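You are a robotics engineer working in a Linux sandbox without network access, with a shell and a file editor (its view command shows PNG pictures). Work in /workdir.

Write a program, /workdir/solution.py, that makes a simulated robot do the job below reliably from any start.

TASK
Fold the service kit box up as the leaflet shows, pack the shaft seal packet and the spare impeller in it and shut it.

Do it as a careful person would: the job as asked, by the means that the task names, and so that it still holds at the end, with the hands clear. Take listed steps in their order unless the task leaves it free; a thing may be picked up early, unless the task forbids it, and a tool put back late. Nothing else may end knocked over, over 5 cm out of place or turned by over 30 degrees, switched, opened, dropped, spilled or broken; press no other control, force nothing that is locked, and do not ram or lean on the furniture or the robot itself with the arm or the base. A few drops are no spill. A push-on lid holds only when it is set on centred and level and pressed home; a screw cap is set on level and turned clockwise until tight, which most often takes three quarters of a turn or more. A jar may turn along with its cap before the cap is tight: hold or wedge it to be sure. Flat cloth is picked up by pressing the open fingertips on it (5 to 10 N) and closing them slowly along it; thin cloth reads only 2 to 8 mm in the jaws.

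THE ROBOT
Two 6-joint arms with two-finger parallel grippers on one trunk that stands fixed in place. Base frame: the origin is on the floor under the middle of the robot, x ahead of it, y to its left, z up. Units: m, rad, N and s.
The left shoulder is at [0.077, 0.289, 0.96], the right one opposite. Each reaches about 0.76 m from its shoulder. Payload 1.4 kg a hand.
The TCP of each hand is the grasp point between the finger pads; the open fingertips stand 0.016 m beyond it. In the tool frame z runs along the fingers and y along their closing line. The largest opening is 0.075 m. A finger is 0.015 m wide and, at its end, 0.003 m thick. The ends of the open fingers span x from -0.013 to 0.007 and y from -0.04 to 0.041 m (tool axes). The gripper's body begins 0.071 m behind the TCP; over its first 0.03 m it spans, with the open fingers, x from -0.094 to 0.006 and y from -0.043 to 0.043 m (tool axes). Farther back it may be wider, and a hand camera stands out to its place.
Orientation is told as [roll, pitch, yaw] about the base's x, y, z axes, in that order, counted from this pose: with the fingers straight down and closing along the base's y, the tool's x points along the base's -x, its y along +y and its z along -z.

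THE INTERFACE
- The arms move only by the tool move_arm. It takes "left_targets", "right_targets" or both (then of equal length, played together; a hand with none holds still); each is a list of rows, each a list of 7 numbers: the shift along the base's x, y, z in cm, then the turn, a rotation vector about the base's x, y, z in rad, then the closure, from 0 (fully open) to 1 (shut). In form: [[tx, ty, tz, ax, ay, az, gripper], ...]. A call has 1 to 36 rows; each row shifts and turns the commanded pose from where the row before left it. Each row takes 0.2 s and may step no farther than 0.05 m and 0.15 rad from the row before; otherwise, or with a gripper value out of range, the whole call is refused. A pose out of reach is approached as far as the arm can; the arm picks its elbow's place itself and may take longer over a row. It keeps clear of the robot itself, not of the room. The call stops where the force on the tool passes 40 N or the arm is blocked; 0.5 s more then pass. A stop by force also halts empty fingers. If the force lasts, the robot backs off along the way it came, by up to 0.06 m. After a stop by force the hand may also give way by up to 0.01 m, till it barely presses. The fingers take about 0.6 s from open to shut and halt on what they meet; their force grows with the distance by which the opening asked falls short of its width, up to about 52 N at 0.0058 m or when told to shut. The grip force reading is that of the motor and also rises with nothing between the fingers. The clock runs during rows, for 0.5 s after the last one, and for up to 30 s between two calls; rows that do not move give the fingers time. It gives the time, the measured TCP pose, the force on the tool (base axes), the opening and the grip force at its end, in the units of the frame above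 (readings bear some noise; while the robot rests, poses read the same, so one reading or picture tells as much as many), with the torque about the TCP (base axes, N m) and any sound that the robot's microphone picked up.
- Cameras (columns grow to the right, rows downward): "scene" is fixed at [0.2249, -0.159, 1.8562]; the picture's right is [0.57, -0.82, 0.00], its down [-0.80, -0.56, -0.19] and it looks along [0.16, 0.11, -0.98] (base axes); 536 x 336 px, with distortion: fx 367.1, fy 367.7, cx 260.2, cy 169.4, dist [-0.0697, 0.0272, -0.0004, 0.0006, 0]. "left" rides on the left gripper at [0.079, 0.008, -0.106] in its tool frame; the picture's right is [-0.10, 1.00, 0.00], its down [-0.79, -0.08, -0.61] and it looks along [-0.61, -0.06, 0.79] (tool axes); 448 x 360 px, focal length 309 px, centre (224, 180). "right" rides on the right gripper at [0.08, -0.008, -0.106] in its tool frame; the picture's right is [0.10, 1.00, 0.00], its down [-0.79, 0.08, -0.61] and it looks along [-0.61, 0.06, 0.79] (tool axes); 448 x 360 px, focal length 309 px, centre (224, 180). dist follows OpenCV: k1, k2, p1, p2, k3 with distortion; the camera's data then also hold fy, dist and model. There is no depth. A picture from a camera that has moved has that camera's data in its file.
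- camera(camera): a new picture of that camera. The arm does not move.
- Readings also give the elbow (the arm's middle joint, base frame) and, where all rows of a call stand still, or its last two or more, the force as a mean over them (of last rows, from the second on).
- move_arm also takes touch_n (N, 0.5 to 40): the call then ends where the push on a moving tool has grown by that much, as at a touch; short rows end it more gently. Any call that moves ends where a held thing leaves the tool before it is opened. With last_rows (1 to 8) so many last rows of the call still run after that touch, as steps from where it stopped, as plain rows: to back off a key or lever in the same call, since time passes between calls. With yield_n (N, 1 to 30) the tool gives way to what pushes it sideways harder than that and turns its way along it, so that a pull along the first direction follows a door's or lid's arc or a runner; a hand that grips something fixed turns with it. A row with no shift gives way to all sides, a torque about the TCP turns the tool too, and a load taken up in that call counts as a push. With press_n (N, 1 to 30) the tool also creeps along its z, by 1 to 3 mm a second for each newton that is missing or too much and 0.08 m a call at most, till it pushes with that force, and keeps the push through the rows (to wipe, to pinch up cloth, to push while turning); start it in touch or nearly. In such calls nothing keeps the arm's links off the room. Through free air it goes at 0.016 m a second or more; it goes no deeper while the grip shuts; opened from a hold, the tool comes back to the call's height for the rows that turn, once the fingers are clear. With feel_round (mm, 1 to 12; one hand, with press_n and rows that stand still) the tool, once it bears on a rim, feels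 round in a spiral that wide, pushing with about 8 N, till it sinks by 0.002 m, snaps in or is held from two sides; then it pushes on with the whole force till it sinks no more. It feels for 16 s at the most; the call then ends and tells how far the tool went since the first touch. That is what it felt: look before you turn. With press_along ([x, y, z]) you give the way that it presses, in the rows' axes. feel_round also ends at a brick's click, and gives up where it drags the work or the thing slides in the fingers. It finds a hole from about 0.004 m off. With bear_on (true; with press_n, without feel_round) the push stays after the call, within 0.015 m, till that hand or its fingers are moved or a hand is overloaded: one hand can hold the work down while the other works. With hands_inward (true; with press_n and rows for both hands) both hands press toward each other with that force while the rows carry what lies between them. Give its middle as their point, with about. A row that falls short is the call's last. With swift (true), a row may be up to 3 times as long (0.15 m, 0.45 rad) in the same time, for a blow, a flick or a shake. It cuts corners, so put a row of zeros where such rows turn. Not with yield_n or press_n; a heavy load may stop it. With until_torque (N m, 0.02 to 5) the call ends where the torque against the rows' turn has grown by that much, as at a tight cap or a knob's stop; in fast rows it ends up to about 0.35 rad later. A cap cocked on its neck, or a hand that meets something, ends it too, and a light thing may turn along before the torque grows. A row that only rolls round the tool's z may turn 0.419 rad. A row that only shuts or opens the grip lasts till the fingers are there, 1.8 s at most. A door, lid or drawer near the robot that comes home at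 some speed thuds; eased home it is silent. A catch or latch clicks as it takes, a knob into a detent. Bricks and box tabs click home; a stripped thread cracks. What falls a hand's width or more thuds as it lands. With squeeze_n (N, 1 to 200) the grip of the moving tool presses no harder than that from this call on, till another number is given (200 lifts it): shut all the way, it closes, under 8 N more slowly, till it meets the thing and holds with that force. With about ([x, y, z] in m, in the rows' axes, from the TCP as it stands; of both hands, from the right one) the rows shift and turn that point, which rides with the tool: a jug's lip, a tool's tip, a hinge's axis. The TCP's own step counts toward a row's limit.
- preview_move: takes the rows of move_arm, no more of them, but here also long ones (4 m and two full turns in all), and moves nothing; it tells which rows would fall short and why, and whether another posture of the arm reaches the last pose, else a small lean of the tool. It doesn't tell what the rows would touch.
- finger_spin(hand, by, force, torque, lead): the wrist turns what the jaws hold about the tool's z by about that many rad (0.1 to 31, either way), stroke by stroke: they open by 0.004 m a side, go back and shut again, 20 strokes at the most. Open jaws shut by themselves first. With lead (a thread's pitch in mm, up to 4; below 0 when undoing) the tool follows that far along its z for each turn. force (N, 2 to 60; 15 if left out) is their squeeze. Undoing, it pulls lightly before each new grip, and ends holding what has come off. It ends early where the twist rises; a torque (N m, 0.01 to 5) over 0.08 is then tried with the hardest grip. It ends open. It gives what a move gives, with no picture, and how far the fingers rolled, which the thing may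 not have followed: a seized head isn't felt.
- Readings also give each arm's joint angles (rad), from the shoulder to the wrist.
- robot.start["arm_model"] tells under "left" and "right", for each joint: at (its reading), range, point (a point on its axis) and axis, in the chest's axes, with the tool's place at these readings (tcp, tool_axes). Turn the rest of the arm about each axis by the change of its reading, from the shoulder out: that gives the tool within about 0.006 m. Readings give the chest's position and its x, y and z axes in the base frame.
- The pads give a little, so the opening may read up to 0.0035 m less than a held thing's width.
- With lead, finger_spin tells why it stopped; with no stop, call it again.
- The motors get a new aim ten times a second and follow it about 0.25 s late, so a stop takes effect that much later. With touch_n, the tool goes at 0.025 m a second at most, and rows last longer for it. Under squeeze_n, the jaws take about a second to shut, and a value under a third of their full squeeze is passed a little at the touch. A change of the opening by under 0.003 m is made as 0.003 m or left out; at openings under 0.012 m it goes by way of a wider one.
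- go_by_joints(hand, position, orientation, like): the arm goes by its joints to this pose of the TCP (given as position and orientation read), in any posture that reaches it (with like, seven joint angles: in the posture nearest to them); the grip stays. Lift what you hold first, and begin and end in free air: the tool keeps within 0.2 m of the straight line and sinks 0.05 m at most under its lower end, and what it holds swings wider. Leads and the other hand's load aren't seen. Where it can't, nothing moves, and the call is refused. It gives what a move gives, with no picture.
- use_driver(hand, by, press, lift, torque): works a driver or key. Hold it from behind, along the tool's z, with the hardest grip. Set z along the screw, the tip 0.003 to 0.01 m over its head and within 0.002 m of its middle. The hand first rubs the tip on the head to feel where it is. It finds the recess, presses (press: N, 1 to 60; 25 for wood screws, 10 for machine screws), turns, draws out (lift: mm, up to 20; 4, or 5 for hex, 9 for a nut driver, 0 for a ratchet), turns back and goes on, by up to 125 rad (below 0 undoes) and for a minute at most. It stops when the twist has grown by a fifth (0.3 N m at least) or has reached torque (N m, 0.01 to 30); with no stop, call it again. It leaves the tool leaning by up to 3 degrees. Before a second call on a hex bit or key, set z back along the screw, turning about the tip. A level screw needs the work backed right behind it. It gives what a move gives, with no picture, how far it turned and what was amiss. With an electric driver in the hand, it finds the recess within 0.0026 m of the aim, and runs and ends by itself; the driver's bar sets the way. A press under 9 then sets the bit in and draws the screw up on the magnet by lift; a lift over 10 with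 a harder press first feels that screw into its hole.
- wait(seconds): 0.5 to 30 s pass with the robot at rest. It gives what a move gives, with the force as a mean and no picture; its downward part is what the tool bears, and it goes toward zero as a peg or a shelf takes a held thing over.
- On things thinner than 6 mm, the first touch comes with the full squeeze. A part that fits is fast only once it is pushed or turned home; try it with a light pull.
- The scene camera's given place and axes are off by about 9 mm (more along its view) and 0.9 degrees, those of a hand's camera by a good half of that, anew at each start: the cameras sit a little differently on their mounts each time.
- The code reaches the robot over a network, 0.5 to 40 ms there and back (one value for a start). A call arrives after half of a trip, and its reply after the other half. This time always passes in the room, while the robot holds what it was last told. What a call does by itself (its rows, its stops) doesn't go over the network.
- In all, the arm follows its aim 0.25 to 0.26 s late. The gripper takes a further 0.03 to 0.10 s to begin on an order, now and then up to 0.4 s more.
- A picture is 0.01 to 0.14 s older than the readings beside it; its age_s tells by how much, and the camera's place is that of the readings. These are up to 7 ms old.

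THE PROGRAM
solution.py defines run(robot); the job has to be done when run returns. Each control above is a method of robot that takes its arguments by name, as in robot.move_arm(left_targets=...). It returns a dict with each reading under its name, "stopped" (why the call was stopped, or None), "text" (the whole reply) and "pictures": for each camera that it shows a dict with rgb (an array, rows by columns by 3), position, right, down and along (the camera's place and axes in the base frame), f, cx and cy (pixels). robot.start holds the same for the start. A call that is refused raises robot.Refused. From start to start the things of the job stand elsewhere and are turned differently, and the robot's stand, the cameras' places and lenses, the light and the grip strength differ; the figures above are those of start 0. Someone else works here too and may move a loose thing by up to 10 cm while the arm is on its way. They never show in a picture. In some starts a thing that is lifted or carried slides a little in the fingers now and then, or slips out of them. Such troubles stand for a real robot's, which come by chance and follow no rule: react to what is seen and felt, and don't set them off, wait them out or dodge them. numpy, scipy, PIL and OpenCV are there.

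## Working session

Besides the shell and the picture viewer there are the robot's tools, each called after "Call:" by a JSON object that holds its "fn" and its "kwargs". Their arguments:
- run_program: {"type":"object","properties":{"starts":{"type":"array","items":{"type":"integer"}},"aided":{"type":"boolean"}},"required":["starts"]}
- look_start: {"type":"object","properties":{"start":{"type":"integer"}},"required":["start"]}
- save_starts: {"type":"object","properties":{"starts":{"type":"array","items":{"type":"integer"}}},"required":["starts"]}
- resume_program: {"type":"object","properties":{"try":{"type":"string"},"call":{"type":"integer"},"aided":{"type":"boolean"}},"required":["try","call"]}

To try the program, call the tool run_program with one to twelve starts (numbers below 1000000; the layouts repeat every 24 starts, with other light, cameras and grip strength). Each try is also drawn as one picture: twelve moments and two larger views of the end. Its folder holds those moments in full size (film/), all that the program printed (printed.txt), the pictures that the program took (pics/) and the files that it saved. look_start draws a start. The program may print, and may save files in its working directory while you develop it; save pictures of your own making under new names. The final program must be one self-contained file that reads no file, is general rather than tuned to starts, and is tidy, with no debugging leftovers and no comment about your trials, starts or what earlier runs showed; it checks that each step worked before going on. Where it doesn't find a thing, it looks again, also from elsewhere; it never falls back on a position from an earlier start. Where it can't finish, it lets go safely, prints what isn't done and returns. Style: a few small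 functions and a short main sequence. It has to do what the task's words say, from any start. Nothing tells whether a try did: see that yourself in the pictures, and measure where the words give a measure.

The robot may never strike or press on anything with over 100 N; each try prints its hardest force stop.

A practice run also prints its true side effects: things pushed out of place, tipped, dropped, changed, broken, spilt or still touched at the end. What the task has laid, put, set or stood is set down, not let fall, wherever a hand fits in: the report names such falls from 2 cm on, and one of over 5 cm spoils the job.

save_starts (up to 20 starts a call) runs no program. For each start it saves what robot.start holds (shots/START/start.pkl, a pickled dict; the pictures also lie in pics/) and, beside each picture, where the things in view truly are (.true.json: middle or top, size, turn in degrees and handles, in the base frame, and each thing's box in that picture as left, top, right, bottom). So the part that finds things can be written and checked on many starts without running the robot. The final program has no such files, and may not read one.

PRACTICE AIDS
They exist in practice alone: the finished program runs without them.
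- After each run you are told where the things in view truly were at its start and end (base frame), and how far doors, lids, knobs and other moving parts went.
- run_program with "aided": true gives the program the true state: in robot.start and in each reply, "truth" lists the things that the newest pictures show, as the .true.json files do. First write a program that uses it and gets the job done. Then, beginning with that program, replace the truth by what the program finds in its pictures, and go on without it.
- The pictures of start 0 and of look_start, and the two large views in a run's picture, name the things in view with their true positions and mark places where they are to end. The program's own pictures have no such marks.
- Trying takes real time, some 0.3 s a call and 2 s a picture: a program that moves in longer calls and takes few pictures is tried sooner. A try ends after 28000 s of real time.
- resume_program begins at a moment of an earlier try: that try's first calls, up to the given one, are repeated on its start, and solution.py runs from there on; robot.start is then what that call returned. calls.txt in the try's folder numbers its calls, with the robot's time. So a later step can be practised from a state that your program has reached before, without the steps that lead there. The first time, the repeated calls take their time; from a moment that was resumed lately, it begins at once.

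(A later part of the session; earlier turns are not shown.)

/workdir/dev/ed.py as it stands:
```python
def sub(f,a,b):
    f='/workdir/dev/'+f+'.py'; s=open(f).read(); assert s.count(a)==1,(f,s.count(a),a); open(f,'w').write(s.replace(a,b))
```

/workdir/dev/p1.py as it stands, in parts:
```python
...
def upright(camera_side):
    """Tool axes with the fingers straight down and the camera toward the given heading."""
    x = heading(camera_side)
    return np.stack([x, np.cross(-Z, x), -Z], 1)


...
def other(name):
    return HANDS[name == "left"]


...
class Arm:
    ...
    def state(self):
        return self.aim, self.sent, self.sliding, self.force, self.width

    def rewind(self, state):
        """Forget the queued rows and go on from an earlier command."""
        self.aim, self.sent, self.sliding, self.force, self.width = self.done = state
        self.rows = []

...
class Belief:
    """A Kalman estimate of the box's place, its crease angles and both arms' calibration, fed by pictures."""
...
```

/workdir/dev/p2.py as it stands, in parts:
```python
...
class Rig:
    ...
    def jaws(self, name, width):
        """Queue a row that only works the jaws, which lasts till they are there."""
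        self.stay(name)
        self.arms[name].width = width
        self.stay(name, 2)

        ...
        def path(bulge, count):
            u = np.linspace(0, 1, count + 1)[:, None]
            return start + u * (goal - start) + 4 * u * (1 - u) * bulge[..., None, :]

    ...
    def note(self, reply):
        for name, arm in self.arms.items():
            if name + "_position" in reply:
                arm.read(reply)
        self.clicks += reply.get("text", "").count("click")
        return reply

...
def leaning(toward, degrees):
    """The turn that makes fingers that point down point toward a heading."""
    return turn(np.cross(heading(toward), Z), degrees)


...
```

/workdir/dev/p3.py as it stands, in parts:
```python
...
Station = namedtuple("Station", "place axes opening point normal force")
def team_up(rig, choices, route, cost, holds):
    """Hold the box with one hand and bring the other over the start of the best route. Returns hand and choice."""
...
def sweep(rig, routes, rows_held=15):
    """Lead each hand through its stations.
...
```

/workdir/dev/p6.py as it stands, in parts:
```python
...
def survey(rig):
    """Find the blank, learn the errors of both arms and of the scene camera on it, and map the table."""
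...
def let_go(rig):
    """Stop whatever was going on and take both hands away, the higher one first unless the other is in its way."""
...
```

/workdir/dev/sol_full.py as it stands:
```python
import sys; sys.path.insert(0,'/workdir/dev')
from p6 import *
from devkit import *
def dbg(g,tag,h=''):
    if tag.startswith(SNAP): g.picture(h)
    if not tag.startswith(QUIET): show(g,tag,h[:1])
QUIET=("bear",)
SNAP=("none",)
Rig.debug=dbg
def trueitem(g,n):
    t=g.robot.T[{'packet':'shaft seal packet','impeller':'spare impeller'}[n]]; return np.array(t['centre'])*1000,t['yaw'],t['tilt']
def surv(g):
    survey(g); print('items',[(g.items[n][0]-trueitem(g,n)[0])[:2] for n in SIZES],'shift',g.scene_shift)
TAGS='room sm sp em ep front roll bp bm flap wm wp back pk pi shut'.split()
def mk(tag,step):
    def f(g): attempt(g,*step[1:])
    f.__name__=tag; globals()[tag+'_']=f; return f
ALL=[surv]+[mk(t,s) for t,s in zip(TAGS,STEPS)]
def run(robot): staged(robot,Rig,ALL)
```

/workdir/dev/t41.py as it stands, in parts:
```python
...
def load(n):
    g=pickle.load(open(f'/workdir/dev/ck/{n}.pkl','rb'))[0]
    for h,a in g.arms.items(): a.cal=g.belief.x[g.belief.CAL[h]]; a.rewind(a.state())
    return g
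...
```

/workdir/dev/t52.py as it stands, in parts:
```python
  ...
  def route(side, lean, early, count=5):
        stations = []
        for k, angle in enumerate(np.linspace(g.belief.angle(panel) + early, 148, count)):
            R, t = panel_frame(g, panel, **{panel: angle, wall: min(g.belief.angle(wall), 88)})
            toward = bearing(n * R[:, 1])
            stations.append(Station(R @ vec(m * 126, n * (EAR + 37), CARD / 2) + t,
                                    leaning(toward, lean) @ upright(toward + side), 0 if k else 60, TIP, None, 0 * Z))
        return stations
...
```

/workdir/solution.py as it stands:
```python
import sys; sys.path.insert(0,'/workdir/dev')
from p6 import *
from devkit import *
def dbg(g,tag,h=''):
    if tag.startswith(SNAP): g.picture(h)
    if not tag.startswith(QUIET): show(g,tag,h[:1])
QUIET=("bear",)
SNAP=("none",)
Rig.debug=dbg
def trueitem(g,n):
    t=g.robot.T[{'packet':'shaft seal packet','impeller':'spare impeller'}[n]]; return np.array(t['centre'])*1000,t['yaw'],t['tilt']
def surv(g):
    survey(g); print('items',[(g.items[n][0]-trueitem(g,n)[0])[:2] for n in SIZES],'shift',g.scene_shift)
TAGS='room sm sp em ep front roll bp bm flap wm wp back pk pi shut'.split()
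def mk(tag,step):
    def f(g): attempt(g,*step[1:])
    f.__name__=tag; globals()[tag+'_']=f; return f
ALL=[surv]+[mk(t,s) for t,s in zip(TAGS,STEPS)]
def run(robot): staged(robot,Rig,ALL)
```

```bash
cd /workdir; cat > dev/t53.py <<'E'
"replay the survey of a run: python dev/t53.py RUN_startK"
import sys; sys.path.insert(0,'/workdir/dev')
from p6 import *
import pickle,p6,p2
np.set_printoptions(precision=1,suppress=True,linewidth=200)
run=sys.argv[1]; k=run.split('start')[1]
P=pickle.load(open(f'/workdir/runs/{run}/pics.pkl','rb'))
class R: start=pickle.load(open(f'/workdir/shots/{k}/start.pkl','rb'))
g=Rig(R); it=iter(P); ims=[]
def picture(g,cam):
    p=next(it); assert p['cam']==cam; g.note(p['r']); return p['pic']
def play(g,**o):
    for a in g.arms.values(): a.rewind(a.state())
Rig.picture=picture; Rig.play=play
look=Rig.look
def lk(g,h,pic=None):
    b=g.belief; x0=b.x[:4].copy(); s=look(g,h,pic); c=b.x[b.CAL[h]]
    print(h,x0,'->',b.x[:4],round(s,2),'sd',np.sqrt(np.diag(b.cov))[:4],'cal',c[:6]/DEG,c[10:13],c[13:]/DEG)
    v,uv,ag=b.last_fit; im=v.rgb[...,::-1].astype(np.uint8).copy()
    for p,a in zip(uv,ag): cv2.circle(im,tuple(p.astype(int)),1,(0,255,0) if a else (0,0,255),-1)
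    ims.append(im); return s
Rig.look=lk
pb=Belief.place_box
def pl(b,p,y): print('  place_box',p,y); pb(b,p,y)
Belief.place_box=pl
p6.find_item=lambda *a:None
survey(g); print(P[0]['T']['service kit box']['centre'],g.belief.x[:4])
while len(ims)%4: ims.append(0*ims[0])
cv2.imwrite('/workdir/dev/out/m.png',np.vstack([np.hstack(ims[i:i+4]) for i in range(0,len(ims),4)]))
E
python dev/t53.py 121_start45
```

```text
  place_box [486.8  60.7 740. ] 18.0
left [486.8  60.7 740.   18. ] -> [515.9  51.5 739.9  15.7] 0.88 sd [7.2 9.2 2.9 2. ] cal [-0.1 -1.1 -0.5 -0.9  1.3 -0.9] [ 2.8  0.3 -0.9] [ 0.1 -0.1 -0.1]
left [515.9  51.5 739.9  15.7] -> [512.6  48.8 739.6  16.4] 0.99 sd [6.2 8.5 2.9 1.6] cal [ 0.1 -1.2 -1.  -0.6  1.2 -1.4] [ 6.8 -3.3 -0.1] [0.1 0.1 0. ]
left [512.6  48.8 739.6  16.4] -> [511.1  45.5 740.1  16.9] 0.98 sd [5.5 8.4 2.8 1.5] cal [ 0.2 -1.  -0.6 -1.1  1.7 -1.7] [ 7.4 -6.7 -1.6] [-0.1  0.   0.1]
left [511.1  45.5 740.1  16.9] -> [510.3  44.1 739.1  17.6] 0.96 sd [5.  8.2 2.7 1.2] cal [ 0.2 -1.5 -0.4 -1.1  1.9 -2.2] [ 6.4 -6.7 -0.1] [-0.2 -0.   0. ]
  place_box [483.2 103.7 740. ] 19.584814875372103
left [510.3  44.1 739.1  17.6] -> [481.4 105.  739.2  19.6] 0.58 sd [5.  8.1 2.7 1.3] cal [ 0.2 -1.6 -0.3 -1.1  1.9 -2.1] [ 6.5 -6.7 -0.2] [-0.2 -0.   0. ]
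calibrate left 38 [ -6.9   0.  110. ] [0.88, 0.99, 0.98, 0.96, 0.58] True
right [481.7 107.9 741.2  20.2] -> [477.4  96.8 740.5  19.3] 0.95 sd [3.6 5.2 2.5 1.1] cal [ 4.1 -0.1 -0.6  0.3  1.6  0.6] [-5.2  7.6 -0.8] [ 0.2  0.1 -0.1]
right [477.4  96.8 740.5  19.3] -> [474.9  93.3 740.6  19.5] 0.82 sd [3.1 4.  2.5 0.9] cal [ 5.2 -0.  -1.3  0.2  1.8  1.4] [ 2.7 -0.5 -0.1] [0.2 0.7 0.1]
right [474.9  93.3 740.6  19.5] -> [474.9  96.6 741.3  20.6] 0.9 sd [2.9 3.1 2.4 0.8] cal [ 5.3  0.5 -1.5  0.4  1.7  0.2] [ 2.6 -1.6  1.7] [-0.1  0.9  0.1]
right [474.9  96.6 741.3  20.6] -> [471.   95.7 739.9  22.2] 0.99 sd [2.7 3.  2.3 0.6] cal [ 5.2  0.9 -0.8  0.3  1.1 -1.2] [ 6.3 -1.7 -1.5] [ 0.2  0.6 -0.1]
right [471.   95.7 739.9  22.2] -> [469.7  94.9 739.2  22.6] 0.82 sd [2.6 2.9 2.3 0.5] cal [ 5.3  0.3 -0.4 -0.   1.  -1.6] [ 6.7 -2.2 -1. ] [ 0.1  0.6 -0.1]
calibrate right 46 [-126.9  -40.   110. ] [0.95, 0.82, 0.9, 0.99, 0.82] True
[0.501, 0.055, 0.741] [469.1  95.  739.   22.9]
```

View /workdir/dev/out/m.png

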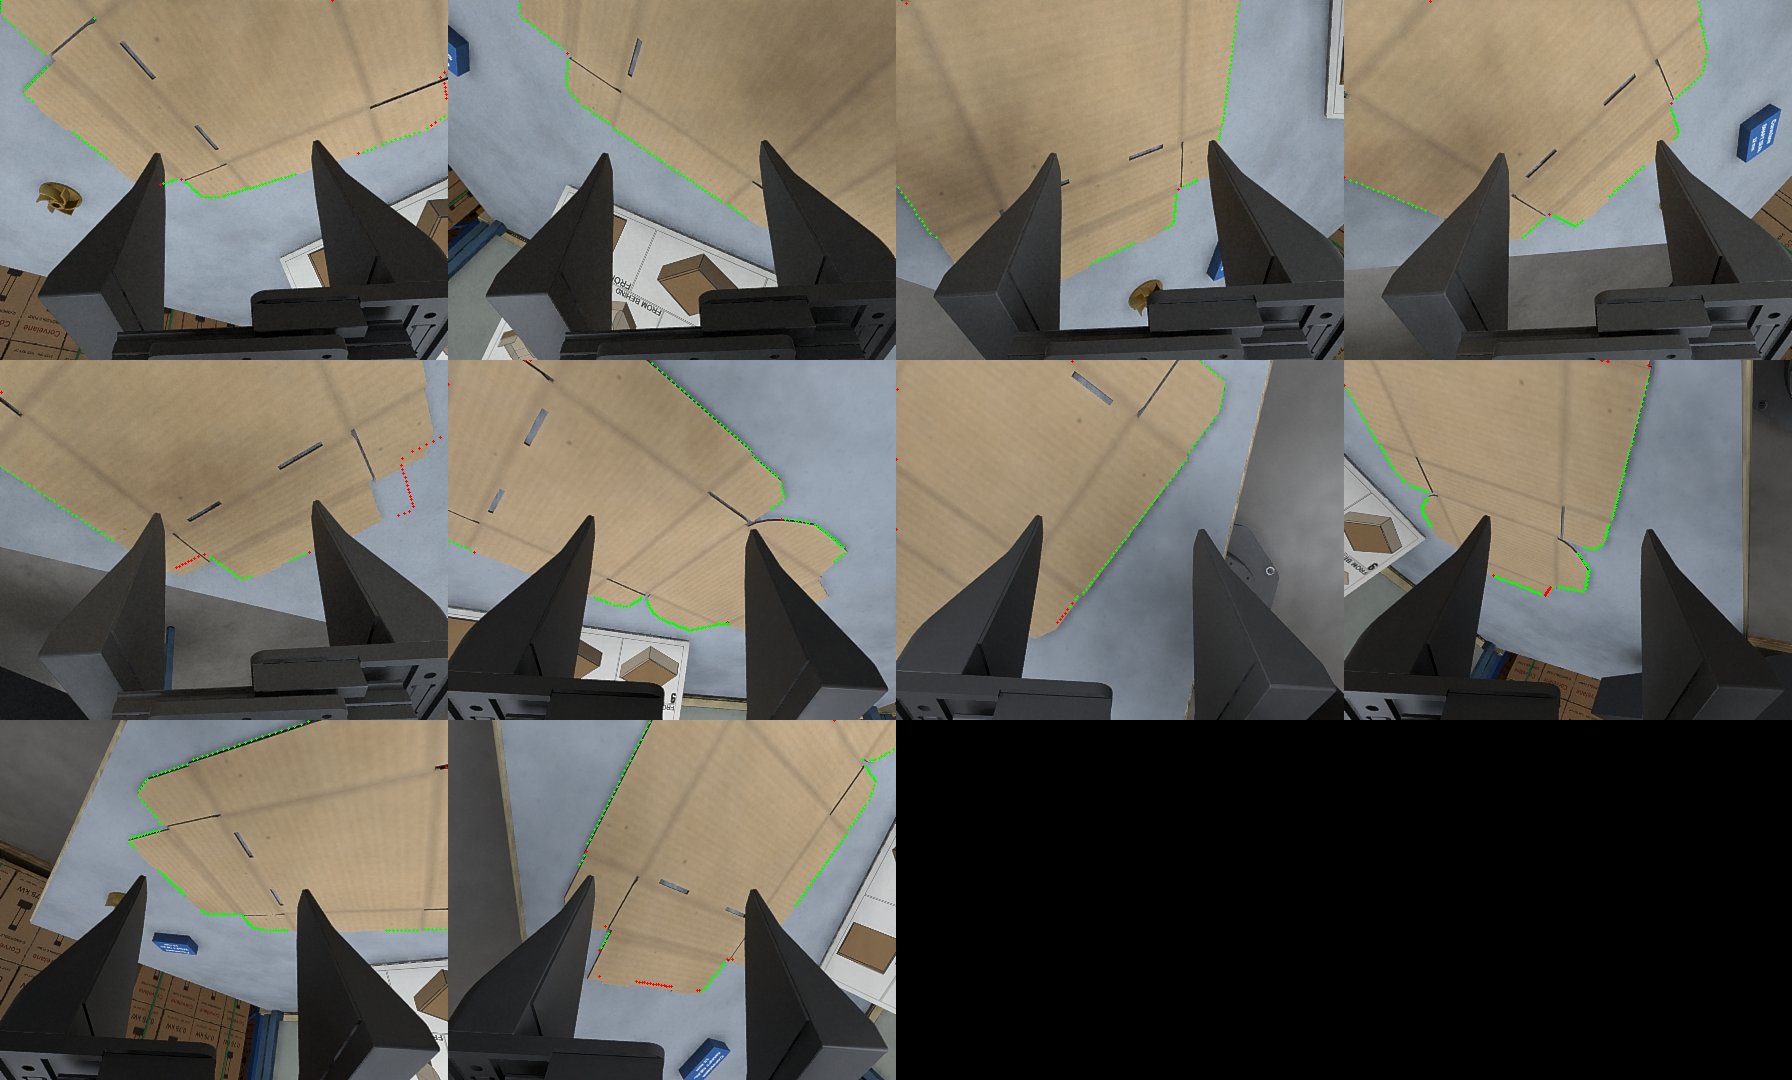

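```bash
cd /workdir; awk '/== pi/{f=1} f' runs/121_start33/log.txt | grep -v swept | cut -c1-230 | head -50; sed -n '/^def shows_in_box/,$p' dev/p4.py
```

```text
512 == pi box[433 -31 741] 0 t0 s+=89 fe+=90 fr=90 tp=80 be+=85 bk=39 in=99 s-=90 fe-=90 be-=88 w+=97 ld=7 fl=73 w-=92 | est[438.3 -23.9 740.5   1.2] s-=90 s+=93 fe-=90 fe+=90 be-=90 be+=85 fr=87 tp=89 in=90 bk=43 fl=79 w-=91 w+=1
left 0.95 (0, 180, 0)
right 0.97 (0, 0, 0)
look right 0.72
look left 0.92
531 held r:3,-78,44 P-0,0,-0 w0.0 g0
539 held r:-1,-68,100 P-0,0,1 w40.0 g0
554 held r:1,-61,67 P-0,0,-2 w40.3 g1
554 tucked r:1,-61,67 P-0,0,-2 w40.3 g1
555 shifted r:0,-29,86 P-0,-0,-3 w56.6 g0 ld=72 fl=96
557 pressed r:2,-23,82 P1,-1,-19 w56.7 g0 bk=88 ld=74 fl=93
inside packet [35.7 -1.  -0.9] 0.8
560 SETBACK the lid has sprung open l:-184,452,191 P0,0,-2 w74.5 g0 box[434 -36 741] 0 t0 bk=46 be-=88 ld=42 fl=79
again [437.    0.6 740. ] 0.9644264309677856 0.85
left 0.95 (0, 180, 0)
right 0.97 (0, 0, 0)
look right 0.93
look left 0.93
580 held r:-0,-79,42 P-0,1,0 w0.0 g0
588 held r:-1,-70,111 P0,-1,1 w40.0 g0
603 held r:0,-54,69 P-0,1,-2 w40.3 g1
603 tucked r:0,-54,69 P-0,1,-2 w40.3 g1
604 shifted r:-0,-27,83 P-0,-0,-2 w56.1 g0 ld=76 fl=91
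606 pressed r:1,-22,79 P1,-1,-19 w56.3 g1
inside packet [40.1 -9.2 -0.9] 0.82
609 SETBACK the lid has sprung open l:-184,455,192 P-0,1,-3 w75.0 g0 be+=86 bk=46 be-=88 ld=42 fl=79
again [439.9 -17.6 740. ] 0.6032217286259633 0.86
left 0.95 (0, 180, 0)
right 0.97 (0, 0, 0)
look right 0.9
look left 0.94
629 held r:-0,-80,42 P0,1,0 w0.3 g0
637 held r:-1,-70,107 P0,-1,2 w39.8 g0
652 held r:1,-55,69 P-1,2,-2 w40.0 g1
652 tucked r:1,-55,69 P-1,2,-2 w40.0 g1
653 shifted r:-0,-27,83 P-0,-1,-1 w56.6 g0 bk=86 ld=76 fl=91
655 pressed r:1,-22,79 P1,-1,-20 w56.7 g0
inside packet [ 39.2 -12.1  -0.9] 0.82
658 SETBACK the lid has sprung open l:-190,468,192 P0,0,-2 w74.9 g0 box[438 -65 741] 0 t0 bk=46 be-=88 ld=42 fl=79
again [440.6 -33.2 740. ] 0.41102370628899104 0.87
left 0.95 (0, 180, 0)
right 0.97 (0, 0, 0)
look right 0.94
look left 0.9
678 held r:-0,-80,44 P0,1,0 w0.0 g0
686 held r:-1,-72,108 P0,-0,2 w40.0 g0
701 held r:1,-57,68 P-1,2,-3 w40.2 g2
701 tucked r:1,-57,68 P-1,2,-3 w40.2 g2
702 shifted r:0,-28,84 P-0,-0,-2 w56.1 g0 ld=76 fl=89
704 pressed r:0,-23,80 P0,-1,-20 w56.1 g1
def shows_in_box(rig, item, overview):
    floor = (np.abs(rig.local(GRID)[..., :2]) < (SIDE, END)).all(-1)
    place, _, agrees = overview.find_item(item, rig.origin, floor, 80)
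    print("inside", item, rig.local(place), round(agrees, 2))
    return agrees > 0.35


def lies_in_box(rig, item):
    name = peer(rig, PACKED[item] + 110 * Z, -10, (0, 150, 180, 210))
    picture = rig.picture(name)
    rig.belief.loosen(3, 1)
    rig.look(name, picture)
    inside = shows_in_box(rig, item, rig.overview(name, picture))
    withdraw(rig, name, other(name))
    return inside


def pack(rig, item):
    """Set an item down in the box, unless it has slipped into it already."""
    if not (rig.retries and lies_in_box(rig, item)):
        for _ in range(5):
            if carry(rig, item, PACKED[item][None], (0, 180)):
                break
            put_aside(rig, item, silhouette(item_hulls(item, *rig.items[item])))
        if not lies_in_box(rig, item):
            raise Stuck(f"the {item} is not in the box")
    del rig.items[item]
```

```bash
cd /workdir; awk '/== bm/{f=1} /== back/{f=0} f' runs/121_start31/log.txt | grep -v "swept\|^look\|^see" | cut -c1-170 | head -120
```

```text
360 == bm box[480  57 742] 29 t0 be-=88 s-=90 fe-=90 fr=90 be+=79 tp=87 s+=89 fe+=90 in=92 | est[480.9  48.4 744.5  27. ] s-=88 s+=90 fe-=90 fe+=90 be-=90 be+=80 fr=89 tp
left [ 1.2  0.7 21.9] (0, 180, 6, -28) hold [-40.  165.    6.5] [ 4.2  4.2 -8.1] [-5.7 -5.7 -5.9]
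363 hold r:-44,164,1 P0,1,-13 w74.9 g0
366 at edge l:2,314,-1 P-0,-6,-7 w75.0 g0
367 lifted 8 -33 l:16,254,31 P-0,-0,-1 w75.0 g0 box[477  52 742] 27 t0 ld=0
368 at edge l:3,311,-1 P-0,-5,-6 w75.0 g0
369 lifted 5 -32 l:19,250,29 P-0,-1,-1 w75.0 g0
370 at edge l:2,311,-1 P-0,-5,-6 w75.0 g0
371 lifted 7 -34 l:17,251,31 P-1,-1,-3 w75.0 g0
372 at edge l:4,310,-1 P-0,-5,-8 w75.0 g0
373 lifted 4 -33 l:22,248,29 P-0,-1,-2 w75.0 g0 box[475  48 742] 25 t0
374 at edge l:4,309,-0 P-1,-5,-6 w75.0 g0
375 lifted 7 -35 l:18,247,32 P-0,-1,-3 w75.0 g0
376 at edge l:4,316,-1 P-0,-6,-6 w75.0 g1
377 lifted 5 -34 l:22,253,30 P-1,-1,-3 w75.0 g0
377 SETBACK a flap could not be lifted l:22,253,30 P4,17,17 w75.0 g0
again [468.5  41.5 740. ] 23.701912911396207 0.81
peer left 0.91 [195.   0.]
measure flap 5.0 0.67 2
left [ 1.3  0.7 21.9] (0, 180, 6, -28) hold [-40.  165.    6.5] [ 4.2  4.2 -8.1] [-5.7 -5.7 -5.9]
386 hold r:-45,164,2 P1,1,-13 w75.0 g0 bk=-0
389 at edge l:3,313,-0 P-1,-6,-7 w75.0 g0
390 lifted 10 -30 l:14,258,30 P0,-1,-1 w75.0 g0 box[470  40 742] 22 t0 fl=9
391 at edge l:3,310,-1 P-0,-5,-6 w75.0 g0
392 lifted 23 -18 l:5,272,30 P1,-5,-3 w75.0 g0 fl=79
392 SETBACK a flap could not be lifted l:5,272,30 P4,10,9 w75.0 g0
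again [464.9  35.3 740. ] 21.84487579445974 0.78
peer left 0.95 [180.   0.]
measure flap 50.0 0.72 41
left [ 1.3  0.6 21.9] (0, 180, 6, -28) hold [-40.  165.    6.5] [ 4.2  4.2 -8.1] [-5.7 -5.7 -5.9]
401 hold r:-44,164,1 P1,1,-14 w75.0 g0 fl=38
404 released l:2,328,1 P-0,0,-2 w75.0 g0
419 held l:-1,248,25 P-1,-3,-3 w27.0 g1
measure flap 80.0 0.89 80
424 == flap box[470  40 742] 22 t0 be-=88 s-=90 fe-=90 fl=78 fr=90 be+=79 tp=87 s+=89 fe+=90 in=92 | est[463.5  34.8 744.4  20.2] s-=88 s+=89 fe-=90 fe+=90 be-=90 be+=80 
bring wing- [463.5  34.8  20.2] [554.6 -27.3  31.9]
slide right 1.35 [-86.5   9.6  26.5] [ 64.  -89.7   0. ] 12
430 nipped r:-88,8,24 P-0,-0,0 w2.3 g24
431 hold r:-88,8,24 P-0,-0,0 w2.3 g24
432 slid r:-23,-100,28 P1,0,-1 w2.3 g24 box[562 -16 743] 34 t0
right [ 1.   0.9 37.7] (-20, 0, -6, -28) hold [ 80. 220.   3.] [  0.   0. -10.] [-8.7  5.   0. ]
439 hold l:82,222,-0 P-1,0,-19 w75.0 g0
442 at edge r:-125,190,-0 P6,1,-5 w75.0 g2
443 lifted 43 14 r:-121,187,17 P9,-0,0 w75.0 g1 w-=13 w+=2
445 dwelt r:-121,186,18 P9,0,0 w75.0 g2
446 released r:-140,193,2 P-0,0,-1 w74.7 g0 w-=0 w+=0
461 held r:-55,196,26 P1,0,-0 w25.9 g0
488 held r:-65,184,-1 P8,1,-16 w25.7 g0 box[565 -15 742] 35 t0
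measure wing- 30.0 0.74 23
492 SETBACK the wing- does not stay folded l:-9,541,189 P0,0,-3 w75.0 g0
again [561.9 -18.5 740. ] 34.21985455917092 0.87
peer right 0.85 [270.   0.]
measure wing- 5.0 0.81 2
right [ 1.1  1.  35.6] (-8, 0, -6, -28) hold [ 80. 220.   3.] [  0.   0. -10.] [-8.7  5.   0. ]
499 hold l:82,221,-0 P-1,0,-17 w74.9 g0
502 at edge r:-125,203,-0 P6,1,-4 w75.0 g1
503 lifted 41 13 r:-120,201,17 P9,-0,0 w75.0 g1 w-=21
   ! 504 ['stopped in row 1 (right hand): the arm was blocked (hand on something outside); the commanded pose is now the measured one']
504 SETBACK a move was cut short: stopped in row 1 (right hand): the arm was blocked (hand on something outside); the commanded pose is now the measured one l:81,219,2 P-
again [565.6 -17.9 740. ] 35.89890579191527 0.88
peer left 0.83 [90. 12.]
measure wing- 5.0 0.98 4
right [ 1.2  0.9 35.6] (-8, 0, -6, -28) hold [ 80. 220.   3.] [  0.   0. -10.] [-8.7  5.   0. ]
515 hold l:80,220,-0 P-0,0,-18 w74.9 g0
518 at edge r:-124,204,-0 P6,1,-3 w75.0 g1
519 lifted 22 -27 r:-79,203,36 P5,0,-2 w75.0 g1 w-=94
519 SETBACK a flap could not be lifted l:77,217,0 P0,1,-18 w74.9 g0
again [566.7 -17.4 740. ] 36.251509790866926 0.87
peer left 0.93 [75.  0.]
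measure wing- 55.0 0.95 47
right [ 1.4  1.  38.3] (-8, 0, -6, -18) hold [ 80. 220.   3.] [  0.   0. -10.] [-8.7  5.   0. ]
528 hold l:81,219,0 P-0,0,-18 w74.9 g0 w-=46
531 released r:-140,208,3 P0,-0,-0 w74.9 g0
546 held r:-54,206,25 P4,-0,-0 w26.0 g1
549 held r:-49,206,8 P0,-1,-1 w25.7 g0 w-=172
measure wing- 90.0 0.89 86
554 == wm box[567 -14 742] 35 t0 be-=87 w-=99 s-=90 fe-=90 fl=78 fr=90 be+=79 tp=87 s+=89 fe+=90 in=93 | est[563.5 -22.2 744.   34.2] s-=88 s+=92 fe-=90 fe+=90 be-=90 be+
bring wing+ [563.5 -22.2  34.2] [485.8   0.   39. ]
slide right 1.36 [-86.5  -9.6  26.5] [-51.7  62.1   0. ] 5
560 nipped r:-90,-8,21 P-1,-0,2 w2.3 g24
561 hold r:-90,-8,21 P-1,-0,2 w2.3 g26
562 slid r:-137,43,24 P0,0,-0 w2.3 g25 box[494   3 743] 39 t0
left [ 1.   0.8 22.9] (-20, 180, 6, -28) hold [-30. 197.   3.] [ 1.7  0.  -9.8] [ -0. -10.  -0.]
569 hold r:-33,199,-1 P1,0,-19 w0.0 g11
572 at edge l:124,191,1 P-6,0,-2 w75.0 g0
573 lifted 44 8 l:118,191,22 P-10,-1,3 w75.0 g0 w+=28
574 dwelt l:117,191,23 P-10,-1,2 w75.0 g1
575 released l:138,197,1 P0,0,0 w75.0 g0 w+=11
590 held l:55,194,24 P-2,-0,-1 w27.7 g1
593 held l:49,194,12 P-1,-0,-1 w27.6 g0 w+=167
measure wing+ 90.0 0.75 90
598 == wp box[493   2 742] 39 t0 be-=87 w-=99 s-=91 fe-=90 fl=78 fr=90 w+=97 be+=79 tp=87 s+=89 fe+=90 in=93 | est[489.1  -4.8 743.8  38.3] s-=90 s+=93 fe-=90 fe+=90 be-=
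bring back [489.1  -4.8  38.3] [422.3  48.1   8. ]
slide left 1.43 [-86.5  48.   26.5] [-19.7  82.9   0. ] -30
604 nipped l:-89,47,20 P0,0,0 w2.3 g25
605 hold l:-89,47,20 P0,0,0 w2.3 g25
606 slid l:-72,168,27 P1,0,-1 w2.3 g25 box[421  52 749] 8 t1 bk=-1
left [ 0.7  0.5 79.7] (0, 180, -18) hold [-86.5 -28.8  26.5] [ 0.   6.4 -7.7] [-0.  -7.7 -6.4]
614 nipped r:-88,-29,23 P-0,-1,1 w2.3 g25 box[423  53 742] 9 t0 bk=-0
615 hold r:-89,-30,21 P-0,-0,-6 w2.3 g24
619 nipped l:1,274,21 P-0,0,1 w2.5 g20 fl=84
621 held l:-0,167,174 P-0,-0,3 w2.5 g19 bk=24 ld=44 fl=56 be+=82
622 lifted l:-1,255,176 P0,0,-0 w50.4 g0 bk=7 ld=19 fl=68 be+=80
left 0.96 (0, 180, 0, -27)
638 held l:1,65,179 P-0,-0,-0 w0.0 g2
peer left 0.96 [165.   0.]
measure back 20.0 0.66 17
644 SETBACK the back wall does not stay up l:-115,398,190 P0,1,-4 w74.9 g0
again [419.6  51.1 740. ] 8.654180951464797 0.7
peer left 0.96 [165.   0.]
measure back 15.0 0.82 9
left [ 0.5 -0.  56.3] (0, 180, -24) hold [-86.5 -28.8  26.5] [ 0.   6.4 -7.7] [-0.  -7.7 -6.4]
655 nipped r:-88,-29,24 P0,-0,0 w2.3 g25
656 hold r:-89,-30,22 P-0,-1,-6 w2.3 g25
660 nipped l:-1,262,64 P0,-0,-0 w2.5 g20 ld=17 fl=60
662 held l:-0,125,191 P0,-1,1 w2.5 g20 box[424  54 746] 8 t3 bk=35 ld=48 fl=36 be+=84
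663 lifted l:1,221,209 P1,0,-2 w49.7 g0 box[422  55 743] 9 t1 bk=13 ld=27 fl=59 be+=80
left 0.96 (0, 180, 0, -27)
679 held l:1,64,179 P0,-1,-1 w0.0 g19
peer left 0.96 [165.   0.]
```

```bash
cd /workdir; for s in 121_start33 121_start38; do echo "--- $s"; awk '/== pi/{f=1} f' runs/$s/log.txt | sed -n '50,73p' | cut -c1-150; done; for d in runs/119_* runs/121_*; do echo "$d $(grep -E 'tucked|shifted|pressed' $d/log.txt | cut -d' ' -f3- | cut -c1-52 | tr '\n' '|' | cut -c1-190)"; done
```

```text
--- 121_start33
540 swept [ 0.  53.1 88. ] [0. 0. 0.] l:1,52,85 P-0,1,2 w0.0 g0
540 swept [  0.  -66.1 104.2] [0. 0. 0.] r:-1,-69,100 P-0,-0,0 w40.0 g0
541 swept [  0.  108.1  83. ] [-0.1  0.1  0.2] l:1,107,82 P-0,0,1 w0.0 g0
541 swept [  0.  -66.1 104.2] [0.1 0.3 0.5] r:-1,-69,100 P-0,-0,0 w40.0 g0
542 swept [  0.  108.1  43. ] [-0.2  0.2  0.2] l:1,107,43 P-0,1,1 w0.0 g0
542 swept [  0.  -66.1 104.2] [0.2 0.5 1.1] r:-1,-68,100 P-0,-0,1 w40.0 g0
543 swept [ 0.  88.1 43. ] [-0.2  0.2  0.3] l:0,88,42 P-0,0,0 w0.0 g0 fl=76
543 swept [  0.  -66.1 104.2] [0.3 0.6 1.5] r:-1,-68,100 P-0,0,1 w40.0 g0
544 swept [ 0.  78.1 43. ] [-0.2  0.2  0.3] l:3,78,43 P-0,-0,-0 w0.0 g0 fl=79
544 swept [  0.  -66.1 104.2] [0.4 0.7 1.9] r:-1,-66,101 P-0,-0,1 w40.0 g0
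545 swept [ 0.  78.1 43. ] [-0.2  0.3  0.3] l:3,78,43 P-0,-0,-0 w0.0 g0
545 swept [  0.  -66.1 104.2] [0.5 0.7 2.3] r:-1,-67,101 P-0,-0,1 w40.0 g0
546 swept [ 0.  78.1 43. ] [-0.2  0.3  0.3] l:3,78,43 P-0,0,-0 w0.0 g0 ld=62
546 swept [  0.  -66.1 104.2] [0.5 0.8 2.5] r:-0,-67,103 P0,0,1 w40.0 g0
547 swept [ 0.  78.1 43. ] [-0.2  0.4  0.3] l:3,77,43 P-0,-1,-0 w0.0 g0 ld=60 fl=84
547 swept [  0.  -64.9 100.1] [0.5 0.6 2.1] r:0,-63,103 P0,1,-0 w40.0 g0
548 swept [ 0.  78.1 43. ] [-0.2  0.5  0.3] l:3,77,43 P-0,-1,-0 w0.0 g0 ld=59 fl=98
548 swept [  0.  -62.2  95.5] [0.5 0.3 1.5] r:0,-58,100 P0,1,-1 w40.0 g0
549 swept [ 0.  78.1 43. ] [-0.2  0.6  0.3] l:3,76,44 P-0,-2,0 w0.0 g0 ld=57 fl=106
549 swept [  0.  -59.6  91.7] [ 0.5 -0.2  1.2] r:-0,-55,95 P-0,1,-1 w40.2 g1
550 swept [ 0.  78.1 43. ] [-0.2  0.9  0.3] l:3,76,44 P-0,-2,0 w0.0 g0 ld=59 fl=111
550 swept [  0.  -58.9  86.4] [ 0.5 -0.7  0.9] r:0,-54,89 P0,2,-2 w40.2 g1
551 swept [ 0.  78.1 43. ] [-0.2  1.1  0.3] l:3,76,44 P-0,-2,0 w0.0 g0 ld=63 fl=113
551 swept [  0.  -60.8  76.9] [ 0.4 -1.2  0.4] r:0,-55,81 P0,1,-1 w40.2 g0
--- 121_start38
536 swept [ 0.  53.1 88. ] [0. 0. 0.] l:-0,54,88 P0,-0,-0 w0.0 g0
536 swept [  0.  -66.4 104.5] [0. 0. 0.] r:1,-69,106 P0,1,-2 w40.3 g0
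537 swept [  0.  108.1  83. ] [-0.3 -0.2 -0.1] l:3,110,84 P0,-1,-2 w0.0 g0
537 swept [  0.  -66.4 104.5] [-0.1  0.2 -0.1] r:1,-69,105 P0,1,-2 w40.3 g0
538 swept [  0.  108.1  43. ] [-0.3 -0.4  0.1] l:0,110,42 P-0,-1,-2 w0.0 g0
538 swept [  0.  -66.4 104.5] [-0.1  0.4 -0.2] r:0,-68,105 P0,1,-2 w40.3 g0
539 swept [ 0.  88.1 43. ] [-0.4 -0.3  0.2] l:1,87,42 P-0,-1,-2 w0.0 g0 fl=73
539 swept [  0.  -66.4 104.5] [-0.1  0.6 -0.3] r:0,-69,105 P0,1,-2 w40.3 g0
540 swept [ 0.  78.1 43. ] [-0.4 -0.1  0.2] l:1,77,43 P-0,-1,-2 w0.0 g0
540 swept [  0.  -66.4 104.5] [-0.1  0.8 -0.4] r:-0,-68,105 P0,1,-1 w40.3 g0
541 swept [ 0.  78.1 43. ] [-0.4 -0.1  0.2] l:1,77,42 P-0,-1,-2 w0.0 g0 fl=75
541 swept [  0.  -66.4 104.5] [-0.1  0.9 -0.3] r:-0,-68,104 P0,1,-2 w40.3 g0
542 swept [ 0.  78.1 43. ] [-0.4 -0.   0.2] l:1,77,42 P-0,-1,-2 w0.0 g0
542 swept [  0.  -66.4 104.5] [-0.1  1.1 -0.2] r:-0,-68,104 P0,1,-2 w40.3 g0
543 swept [ 0.  78.1 43. ] [-0.4  0.1  0.2] l:2,77,42 P-0,-1,-2 w0.0 g0 ld=63 fl=82
543 swept [  0.  -64.9 100.1] [ 0.   1.1 -0.3] r:-1,-65,100 P-0,2,-2 w40.3 g0
544 swept [ 0.  78.1 43. ] [-0.4  0.3  0.2] l:1,77,43 P-0,-2,-2 w0.0 g0 ld=60 fl=97
544 swept [  0.  -62.2  95.5] [ 0.1  1.  -0.1] r:-1,-61,94 P0,3,-3 w40.3 g0
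545 swept [ 0.  78.1 43. ] [-0.4  0.4  0.2] l:1,76,43 P-0,-3,-2 w0.0 g0 fl=107
545 swept [  0.  -59.6  91.7] [ 0.2  0.6 -0. ] r:-1,-55,91 P0,3,-2 w40.3 g0
546 swept [ 0.  78.1 43. ] [-0.4  0.6  0.2] l:1,76,43 P-0,-3,-1 w0.0 g0 fl=111
546 swept [  0.  -58.9  86.4] [ 0.3  0.2 -0.1] r:-1,-54,87 P0,3,-3 w40.3 g1
547 swept [ 0.  78.1 43. ] [-0.4  0.9  0.2] l:1,76,43 P0,-3,-1 w0.0 g0 ld=65 fl=116
547 swept [  0.  -60.8  76.9] [ 0.4 -0.4 -0.3] r:-1,-54,78 P0,2,-3 w39.5 g1
runs/119_start0 r:1,-61,66 P-0,-0,-1 w40.3 g2|r:-1,-29,78 P-0,-0,0 w56.5 g0 ld=78 fl=97|r:-1,-31,50 P0,-1,-9 w56.7 g1 bk=90 ld=92 fl=88|
runs/119_start1 r:1,-59,64 P-0,0,-1 w39.8 g2|r:-1,-32,55 P-1,-1,5 w56.1 g0 fl=90 ld=91|r:-5,-32,49 P1,-1,-8 w56.4 g0 fl=88 ld=92|
runs/119_start10 
runs/119_start12 r:2,-59,67 P-0,0,-3 w38.6 g2|r:0,-29,83 P-0,0,-3 w56.2 g0 ld=75 fl=98|r:1,-28,50 P1,-1,-10 w56.2 g1 ld=92 fl=88|
runs/119_start13 r:1,-60,67 P-0,0,-1 w40.3 g2|r:-0,-30,81 P-0,0,-3 w56.3 g0 ld=75 fl=98|r:0,-32,48 P0,-1,-10 w56.3 g0 ld=92 fl=88|
runs/119_start16 r:1,-60,67 P-0,1,-3 w40.3 g2|r:-0,-31,79 P-0,0,-2 w56.6 g0 box[400  42 741] 7 t0 |r:1,-29,48 P1,-0,-10 w56.6 g0 ld=92 fl=88|
runs/119_start17 r:1,-60,65 P-0,1,-3 w39.8 g1|r:13,-25,77 P-1,-0,-3 w56.7 g0 ld=84 fl=95|r:3,-31,49 P0,-1,-9 w56.8 g1 bk=90 ld=92 fl=88|
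runs/119_start18 
runs/119_start19 r:1,-60,66 P-1,-0,0 w40.2 g1|r:-1,-31,73 P-0,-1,4 w56.4 g0 ld=80 fl=97|r:1,-28,49 P-0,-2,-6 w56.4 g1 ld=92 fl=88|
runs/119_start2 r:1,-61,66 P-0,0,-1 w39.9 g2|r:-1,-30,80 P-0,-0,-1 w56.0 g0 fl=98 ld=76|r:-0,-30,48 P0,-1,-8 w56.3 g0 fl=88 ld=92|
runs/119_start4 r:1,-59,67 P-1,1,-2 w40.3 g1|r:0,-30,80 P-0,0,-2 w55.7 g0 ld=77 fl=98|r:2,-30,50 P1,-1,-11 w56.0 g0 ld=92 fl=88|
runs/119_start5 r:1,-59,67 P-1,1,-3 w40.3 g2|r:0,-30,81 P-0,-0,-2 w56.6 g0 ld=75 fl=98|r:1,-33,49 P-0,-1,-9 w56.6 g0 ld=92 fl=88|
runs/121_start27 
runs/121_start30 r:0,-60,66 P0,1,-3 w40.0 g2|r:4,-27,64 P-2,-2,1 w56.2 g0 box[429  53 741] 9 t0 l|r:-4,-33,48 P0,-1,-8 w56.4 g0 box[432  54 741] 10 t0|
runs/121_start31 
runs/121_start32 
runs/121_start33 r:1,-61,67 P-0,0,-2 w40.3 g1|r:0,-29,86 P-0,-0,-3 w56.6 g0 ld=72 fl=96|r:2,-23,82 P1,-1,-19 w56.7 g0 bk=88 ld=74 fl=93|r:0,-54,69 P-0,1,-2 w40.3 g1|r:-0,-27,83 P-0,-0,-2 w56.1 g0 ld=76 fl=91
runs/121_start35 
runs/121_start38 r:-0,-59,66 P0,1,-3 w39.8 g2|r:-1,-31,78 P-0,-0,-0 w56.2 g0 ld=77 fl=98|r:1,-30,50 P0,-1,-10 w56.4 g1 ld=92 fl=88|
runs/121_start39 
runs/121_start44 
runs/121_start45 
runs/121_start46 
runs/121_start47 
```

```bash
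cd /workdir/dev; for p in p1 p1b p2 p3 p4 p5 p6; do cp $p.py ${p}_121.py; done; cat ed.py; cat > e121.py <<'E'
from ed import sub
# ears: a hand whose bulk lies toward the hinge must not lean far
sub('p3','''    choices = list(product((0, 180), range(-24, 25, 6), (8, 22)))
    name, choice = team_up(rig, choices, route, [(lean / 40)''','''    # with the camera ahead, the back of a finger that leaned farther would come down on the side wall
    choices = [choice for choice in product((0, 180), range(-24, 25, 6), (8, 22)) if choice[0] or choice[1] <= 6]
    name, choice = team_up(rig, choices, route, [(lean / 40)''')
sub('p3','''# the angles of the front wall, its top and its inner wall; how far along that the finger pushes; how hard ahead and down
ROLL = [(15, 10, 0, 52, 0, 0), (28, 10, 0, 44, 0, 0), (40, 10, 0, 38, 0.5, 0), (52, 10, 0, 32, 1.5, 0), (64, 12, 0, 28, 2, 0),
        (76, 15, 0, 26, 2.5, 0), (88, 20, 2, 26, 3, 0.5), (90, 32, 5, 26, 4, 2), (90, 46, 7, 26, 4, 4), (90, 60, 8, 26, 4, 6),
        (90, 74, 9, 26, 3, 7), (90, 88, 10, 26, 2, 8), (90, 90, 14, 28, 2, 8), (90, 90, 22, 30, 2, 8),
        (90, 90, 32, 32, 1, 7), (90, 90, 42, 35, 0, 7), (90, 90, 50, 39, 0, 6), (90, 90, 57, 43, 0, 5), (90, 90, 62, 46, 0, 4)]
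''','''# the angles of the front wall, its top and its inner wall; how far along that one finger pushes; how hard ahead and down;
# and how far the other finger stands off the upright wall
LAY_OVER = [(15, 10, 0, 52, 0, 0, 99), (28, 10, 0, 44, 0, 0, 99), (40, 10, 0, 38, 0.5, 0, 99), (52, 10, 0, 32, 1.5, 0, 99),
            (64, 12, 0, 28, 2, 0, 99), (76, 15, 0, 26, 2.5, 0, 99), (88, 20, 2, 26, 3, 0.5, 99), (90, 32, 5, 26, 3.5, 2, 99),
            (90, 46, 7, 26, 3.5, 3, 99), (90, 60, 8, 26, 3.5, 4, 99), (90, 74, 9, 26, 3.5, 4, 99)]
ROLL_IN = [(90, 78, 9, 26, 2.5, 3, 13), (90, 80, 9, 26, 4.5, 3, 6), (90, 82, 9, 26, 5.5, 3, 0), (90, 84, 9, 26, 5.5, 3, 0),
           (90, 88, 10, 26, 5, 4.5, 0), (90, 90, 14, 28, 4, 5.5, 0), (90, 90, 22, 30, 3, 6, 0), (90, 90, 32, 32, 2, 6, 0),
           (90, 90, 42, 35, 1, 5.5, 0), (90, 90, 50, 39, 0, 5, 0), (90, 90, 57, 43, 0, 4, 0), (90, 90, 62, 46, 0, 3, 0)]
''')
sub('p3','''    def route(slide, side, lean, tilt, steps=[ROLL[k] for k in (0, 6, 11, -1)]):
        stations = []
        for front, top, inner, radius, ahead, down in steps:''','''    def route(slide, side, lean, tilt, steps=(LAY_OVER[0], LAY_OVER[6], ROLL_IN[4], ROLL_IN[-1])):
        stations = []
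        for front, top, inner, radius, ahead, down, clear in steps:''')
sub('p3','''            opening = np.interp(top + inner, (100, 125), (58, place[1] + END + 6))
''','''            opening = np.clip(place[1] + END + 6 + clear, 0, 60) if clear < 99 else 60
''')
sub('p3','''    choices = list(product((-15, 0, 15), (0, 180), range(-24, 25, 6), (-10, 0, 10, 20)))
    name, choice = team_up(rig, choices, route, [(lean / 35) ** 2 + abs(slide) / 300 - tilt / 50
                                                 for slide, _, lean, tilt in choices], holds)
    rig.jaws(name, 58)
    sweep(rig, {name: route(*choice, ROLL)}, 2)
''','''    choices = list(product((-15, 0, 15), (0, 180), range(-24, 25, 6), (20,)))
    name, choice = team_up(rig, choices, route, [(lean / 35) ** 2 + abs(slide) / 300 for slide, _, lean, _ in choices], holds)
    rig.jaws(name, 60)
    rig.to(other(name), force=rig.arms[other(name)].force @ rig.axes - 2 * Y)
    sweep(rig, {name: route(*choice, LAY_OVER)}, 0, 0)
    sweep(rig, {name: route(*choice, ROLL_IN)}, 2)
''')
sub('p3','''def sweep(rig, routes, rows_held=15):''','''def sweep(rig, routes, rows_held=15, repeats=2):''')
sub('p3','''route + route[-1:] * 2 for''','''route + route[-1:] * repeats for''')
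sub('p2','''        resumed = may_slip and "held thing" in why
''','''        self.jolts += "force on the tool" in why
        resumed = may_slip and ("held thing" in why or "force on the tool" in why and self.jolts < 3)
''')
sub('p2','''self.adrift, self.items, self.clicks, self.retries = set(), {}, 0, 0''','''self.adrift, self.items, self.clicks, self.jolts, self.retries = set(), {}, 0, 0, 0''')
sub('p2','''    """The robot: moves are queued for each hand, in the box frame, and then played together."""
''','''    """The robot: moves are queued for each hand, in the box frame, and then played together."""
    jolts = 0
''')
sub('p6','''        try:
            if rig.retries:
                let_go(rig)''','''        try:
            rig.jolts = 0
            if rig.retries:
                let_go(rig)''')
sub('p5','''(65, 105, 250), (69, 105, 250), (73, 103, 250)]''','''(65, 105, 250), (69, 105, 250), (73, 103, 250), (77, 101, 250)]''')
sub('p5','''force=-4 * Z, width=56)''','''force=-5 * Z, width=56)''')
sub('p5','''(("back", 49), ("lid", 51), ("flap", 50))''','''(("back", 47), ("lid", 45), ("flap", 78))''')
E
python e121.py; cd ..; cp dev/sol_full.py solution.py; sed -i 's/^def run(robot): staged(robot,Rig,ALL)/def run(robot): staged(robot,Rig,ALL[:1+TAGS.index("bp")+1])/' solution.py; python dev/dry.py 121_start44_front roll bp
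```

```text
def sub(f,a,b):
    f='/workdir/dev/'+f+'.py'; s=open(f).read(); assert s.count(a)==1,(f,s.count(a),a); open(f,'w').write(s.replace(a,b))
right [ 1.   0.7 34.8] (0, 0, 0, 20) hold [ 0.  55.   6.5] [-0.  -5.9 -8.1] [ 0.   8.1 -5.9]
== roll 0.6 70 [ 530. -280.] [ 417. -280.]
bring back ear+ [400.6 -24.3   8.3] [411.9  60.1  27. ]
slide left 1.46 [-86.5  -9.6  26.5] [23.3 81.9  0. ] 19
left [ 0.8  0.6 17.6] (0, 6, 8) hold [-86.5  -9.6  26.5] [ 0.   6.4 -7.7] [-0.  -7.7 -6.4]
  GAP 8
  GAP 8
  GAP 8
  GAP 8
  GAP 8
  GAP 8
== bp 0.6 64 [ 530. -280.] [ 417. -280.]
```

```bash
cd /workdir/dev; cat > e122.py <<'E'
from ed import sub
sub('p3','''    # with the camera ahead, the back of a finger that leaned farther would come down on the side wall
    choices = [choice for choice in product((0, 180), range(-24, 25, 6), (8, 22)) if choice[0] or choice[1] <= 6]
''','''    choices = [choice for choice in product((0, 180), range(-24, 25, 6), (8, 22)) if choice[0] or choice[1] <= 12]
''')
sub('p3','''    def route(side, lean, early, count=5):
        stations = []
''','''    def route(side, lean, early, count=5):
        # with the camera ahead, a leaning finger has to keep its back off the side wall
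        stations, spot = [], vec(126, EAR + 37, CARD / 2) + max(lean, 0) * (side == 0) * vec(0.2, 0.35, 0)
''')
sub('p3','''Station(R @ vec(m * 126, n * (EAR + 37), CARD / 2) + t,
                                    leaning(toward, lean) @ upright(toward + side), 0 if k else 60, TIP, None, 0 * Z))''',
'''Station(R @ (spot * [m, n, 1]) + t, leaning(toward, lean) @ upright(toward + side),
                                    0 if k else 60, TIP, None, 0 * Z))''')
E
python e122.py; cd ..; for c in 121_start44_front 121_start46_front 121_start35_front; do python dev/dry.py $c roll bp | uniq -c; done
```

```text
      1 right [ 1.   0.7 34.8] (0, 0, 0, 20) hold [ 0.  55.   6.5] [-0.  -5.9 -8.1] [ 0.   8.1 -5.9]
      1 == roll 0.6 70 [ 530. -280.] [ 417. -280.]
      1 bring back ear+ [400.6 -24.3   8.3] [411.9  60.1  27. ]
      1 slide left 1.46 [-86.5  -9.6  26.5] [23.3 81.9  0. ] 19
      1 left [ 0.7  0.6 26.2] (0, 12, 8) hold [-86.5  -9.6  26.5] [ 0.   6.4 -7.7] [-0.  -7.7 -6.4]
      1 == bp 0.5 65 [ 530. -280.] [ 417. -280.]
      1 right [ 0.9  0.7 32.6] (0, 0, 6, 20) hold [-25.   55.    4.2] [-1.  -1.8 -9.8] [-4.9 -8.5  2.1]
      1 == roll 0.5 70 [ 594. -183.] [679.  -6.]
      1 left [ 0.7  0.6 26.1] (0, 12, 8) hold [-86.5  -9.6  26.5] [ 0.   6.4 -7.7] [-0.  -7.7 -6.4]
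      1 == bp 0.4 47 [ 594. -183.] [679.  -6.]
      1 right [ 1.   0.7 34.8] (0, 0, 0, 20) hold [ 0.  55.   6.5] [-0.  -5.9 -8.1] [ 0.   8.1 -5.9]
      1 == roll 0.6 69 [ 545. -280.] [ 572. -177.]
      1 left [ 0.   0.6 31.2] (0, 12, 8) hold [-86.5  -9.6  26.5] [ 0.   6.4 -7.7] [-0.  -7.7 -6.4]
      6   GAP 14
      1 == bp 0.4 47 [ 545. -280.] [ 572. -177.]
```

Call:
{"fn": "resume_program", "kwargs": {"try": "121_start44", "call": 245, "aided": true}}

```text
start 44: the program ran to its end; ended at 666 s after 91 calls; force stops 0; side effects: none; picture: runs/123_start44/film.png
truly, at the start (base frame, m): service kit box middle [0.52, 0.179, 0.741], turned 33.0 degrees; shaft seal packet middle [0.563, -0.173, 0.749], turned 131.0 degrees; service kit box inside top [0.519, 0.18, 0.743], turned 33.0 degrees; spare impeller middle [0.408, -0.087, 0.748], turned 178.0 degrees; service kit box lid flap middle [0.358, 0.425, 0.741], turned to 0.0 degrees (shut 90.0, open 0.0); service kit box left lid wing middle [0.322, 0.293, 0.741], turned to 0.0 degrees (shut 90.0, open 0.0); service kit box lid middle [0.41, 0.347, 0.741], turned to -0.0 degrees (shut 90.0, open 0.0); service kit box right lid wing middle [0.493, 0.406, 0.741], turned to 0.0 degrees (shut 90.0, open 0.0); service kit box left back ear middle [0.369, 0.202, 0.741], turned to 0.0 degrees (shut 90.0, open 0.0); service kit box back wall middle [0.463, 0.265, 0.741], turned to -0.0 degrees (shut 90.0, open 0.0); service kit box right back ear middle [0.558, 0.326, 0.741], turned to 0.0 degrees (shut 90.0, open 0.0)
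truly, at the end (base frame, m): service kit box middle [0.407, 0.063, 0.742], turned 27.0 degrees; shaft seal packet middle [0.523, -0.278, 0.749], turned -177.0 degrees; service kit box inside top [0.406, 0.064, 0.743], turned 27.0 degrees; spare impeller middle [0.42, -0.278, 0.748], turned 148.0 degrees; service kit box lid flap middle [0.275, 0.326, 0.742], turned to 0.4 degrees (shut 90.0, open 0.0); service kit box lid middle [0.317, 0.243, 0.741], turned to 0.0 degrees (shut 90.0, open 0.0); service kit box right lid wing middle [0.407, 0.291, 0.742], turned to 0.3 degrees (shut 90.0, open 0.0); service kit box left lid wing middle [0.224, 0.2, 0.742], turned to 0.0 degrees (shut 90.0, open 0.0); service kit box back wall middle [0.361, 0.155, 0.742], turned to -0.0 degrees (shut 90.0, open 0.0); service kit box left back ear middle [0.276, 0.111, 0.768], turned to -18.5 degrees (shut 90.0, open 0.0); service kit box right back ear middle [0.425, 0.155, 0.769], turned to 87.8 degrees (shut 90.0, open 0.0); service kit box wall top middle [0.44, -0.003, 0.795], turned to 81.9 degrees (shut 90.0, open 0.0); service kit box front wall middle [0.441, -0.006, 0.768], turned to 89.5 degrees (shut 90.0, open 0.0); service kit box left side middle [0.33, 0.024, 0.768], turned to 91.4 degrees (shut 90.0, open 0.0); service kit box inner wall middle [0.438, 0.0, 0.769], turned to 97.2 degrees (shut 90.0, open 0.0); service kit box right front ear middle [0.491, 0.023, 0.769], turned to 89.6 degrees (shut 90.0, open 0.0)
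truly, parts that move: service kit box lid flap turns from 90 (shut) to 0 (open) degrees: 0 at the start, 0 to 0.6 on the way, 0.4 at the end; service kit box left lid wing turns from 90 (shut) to 0 (open) degrees: 0 at the start, 0 to 0.1 on the way, 0 at the end; service kit box lid turns from 90 (shut) to 0 (open) degrees: -0 at the start, -0.5 to 1.1 on the way, 0 at the end; service kit box right lid wing turns from 90 (shut) to 0 (open) degrees: 0 at the start, 0 to 0.4 on the way, 0.3 at the end; service kit box left back ear turns from 90 (shut) to 0 (open) degrees: 0 at the start, -39.6 to 0.3 on the way, -18.5 at the end; service kit box back wall turns from 90 (shut) to 0 (open) degrees: -0 at the start, -1 to 0.3 on the way, -0 at the end; service kit box right back ear turns from 90 (shut) to 0 (open) degrees: 0 at the start, -62.7 to 147.5 on the way, 87.8 at the end; service kit box left side turns from 90 (shut) to 0 (open) degrees: -0 at the start, -0.1 to 149.6 on the way, 91.4 at the end
```

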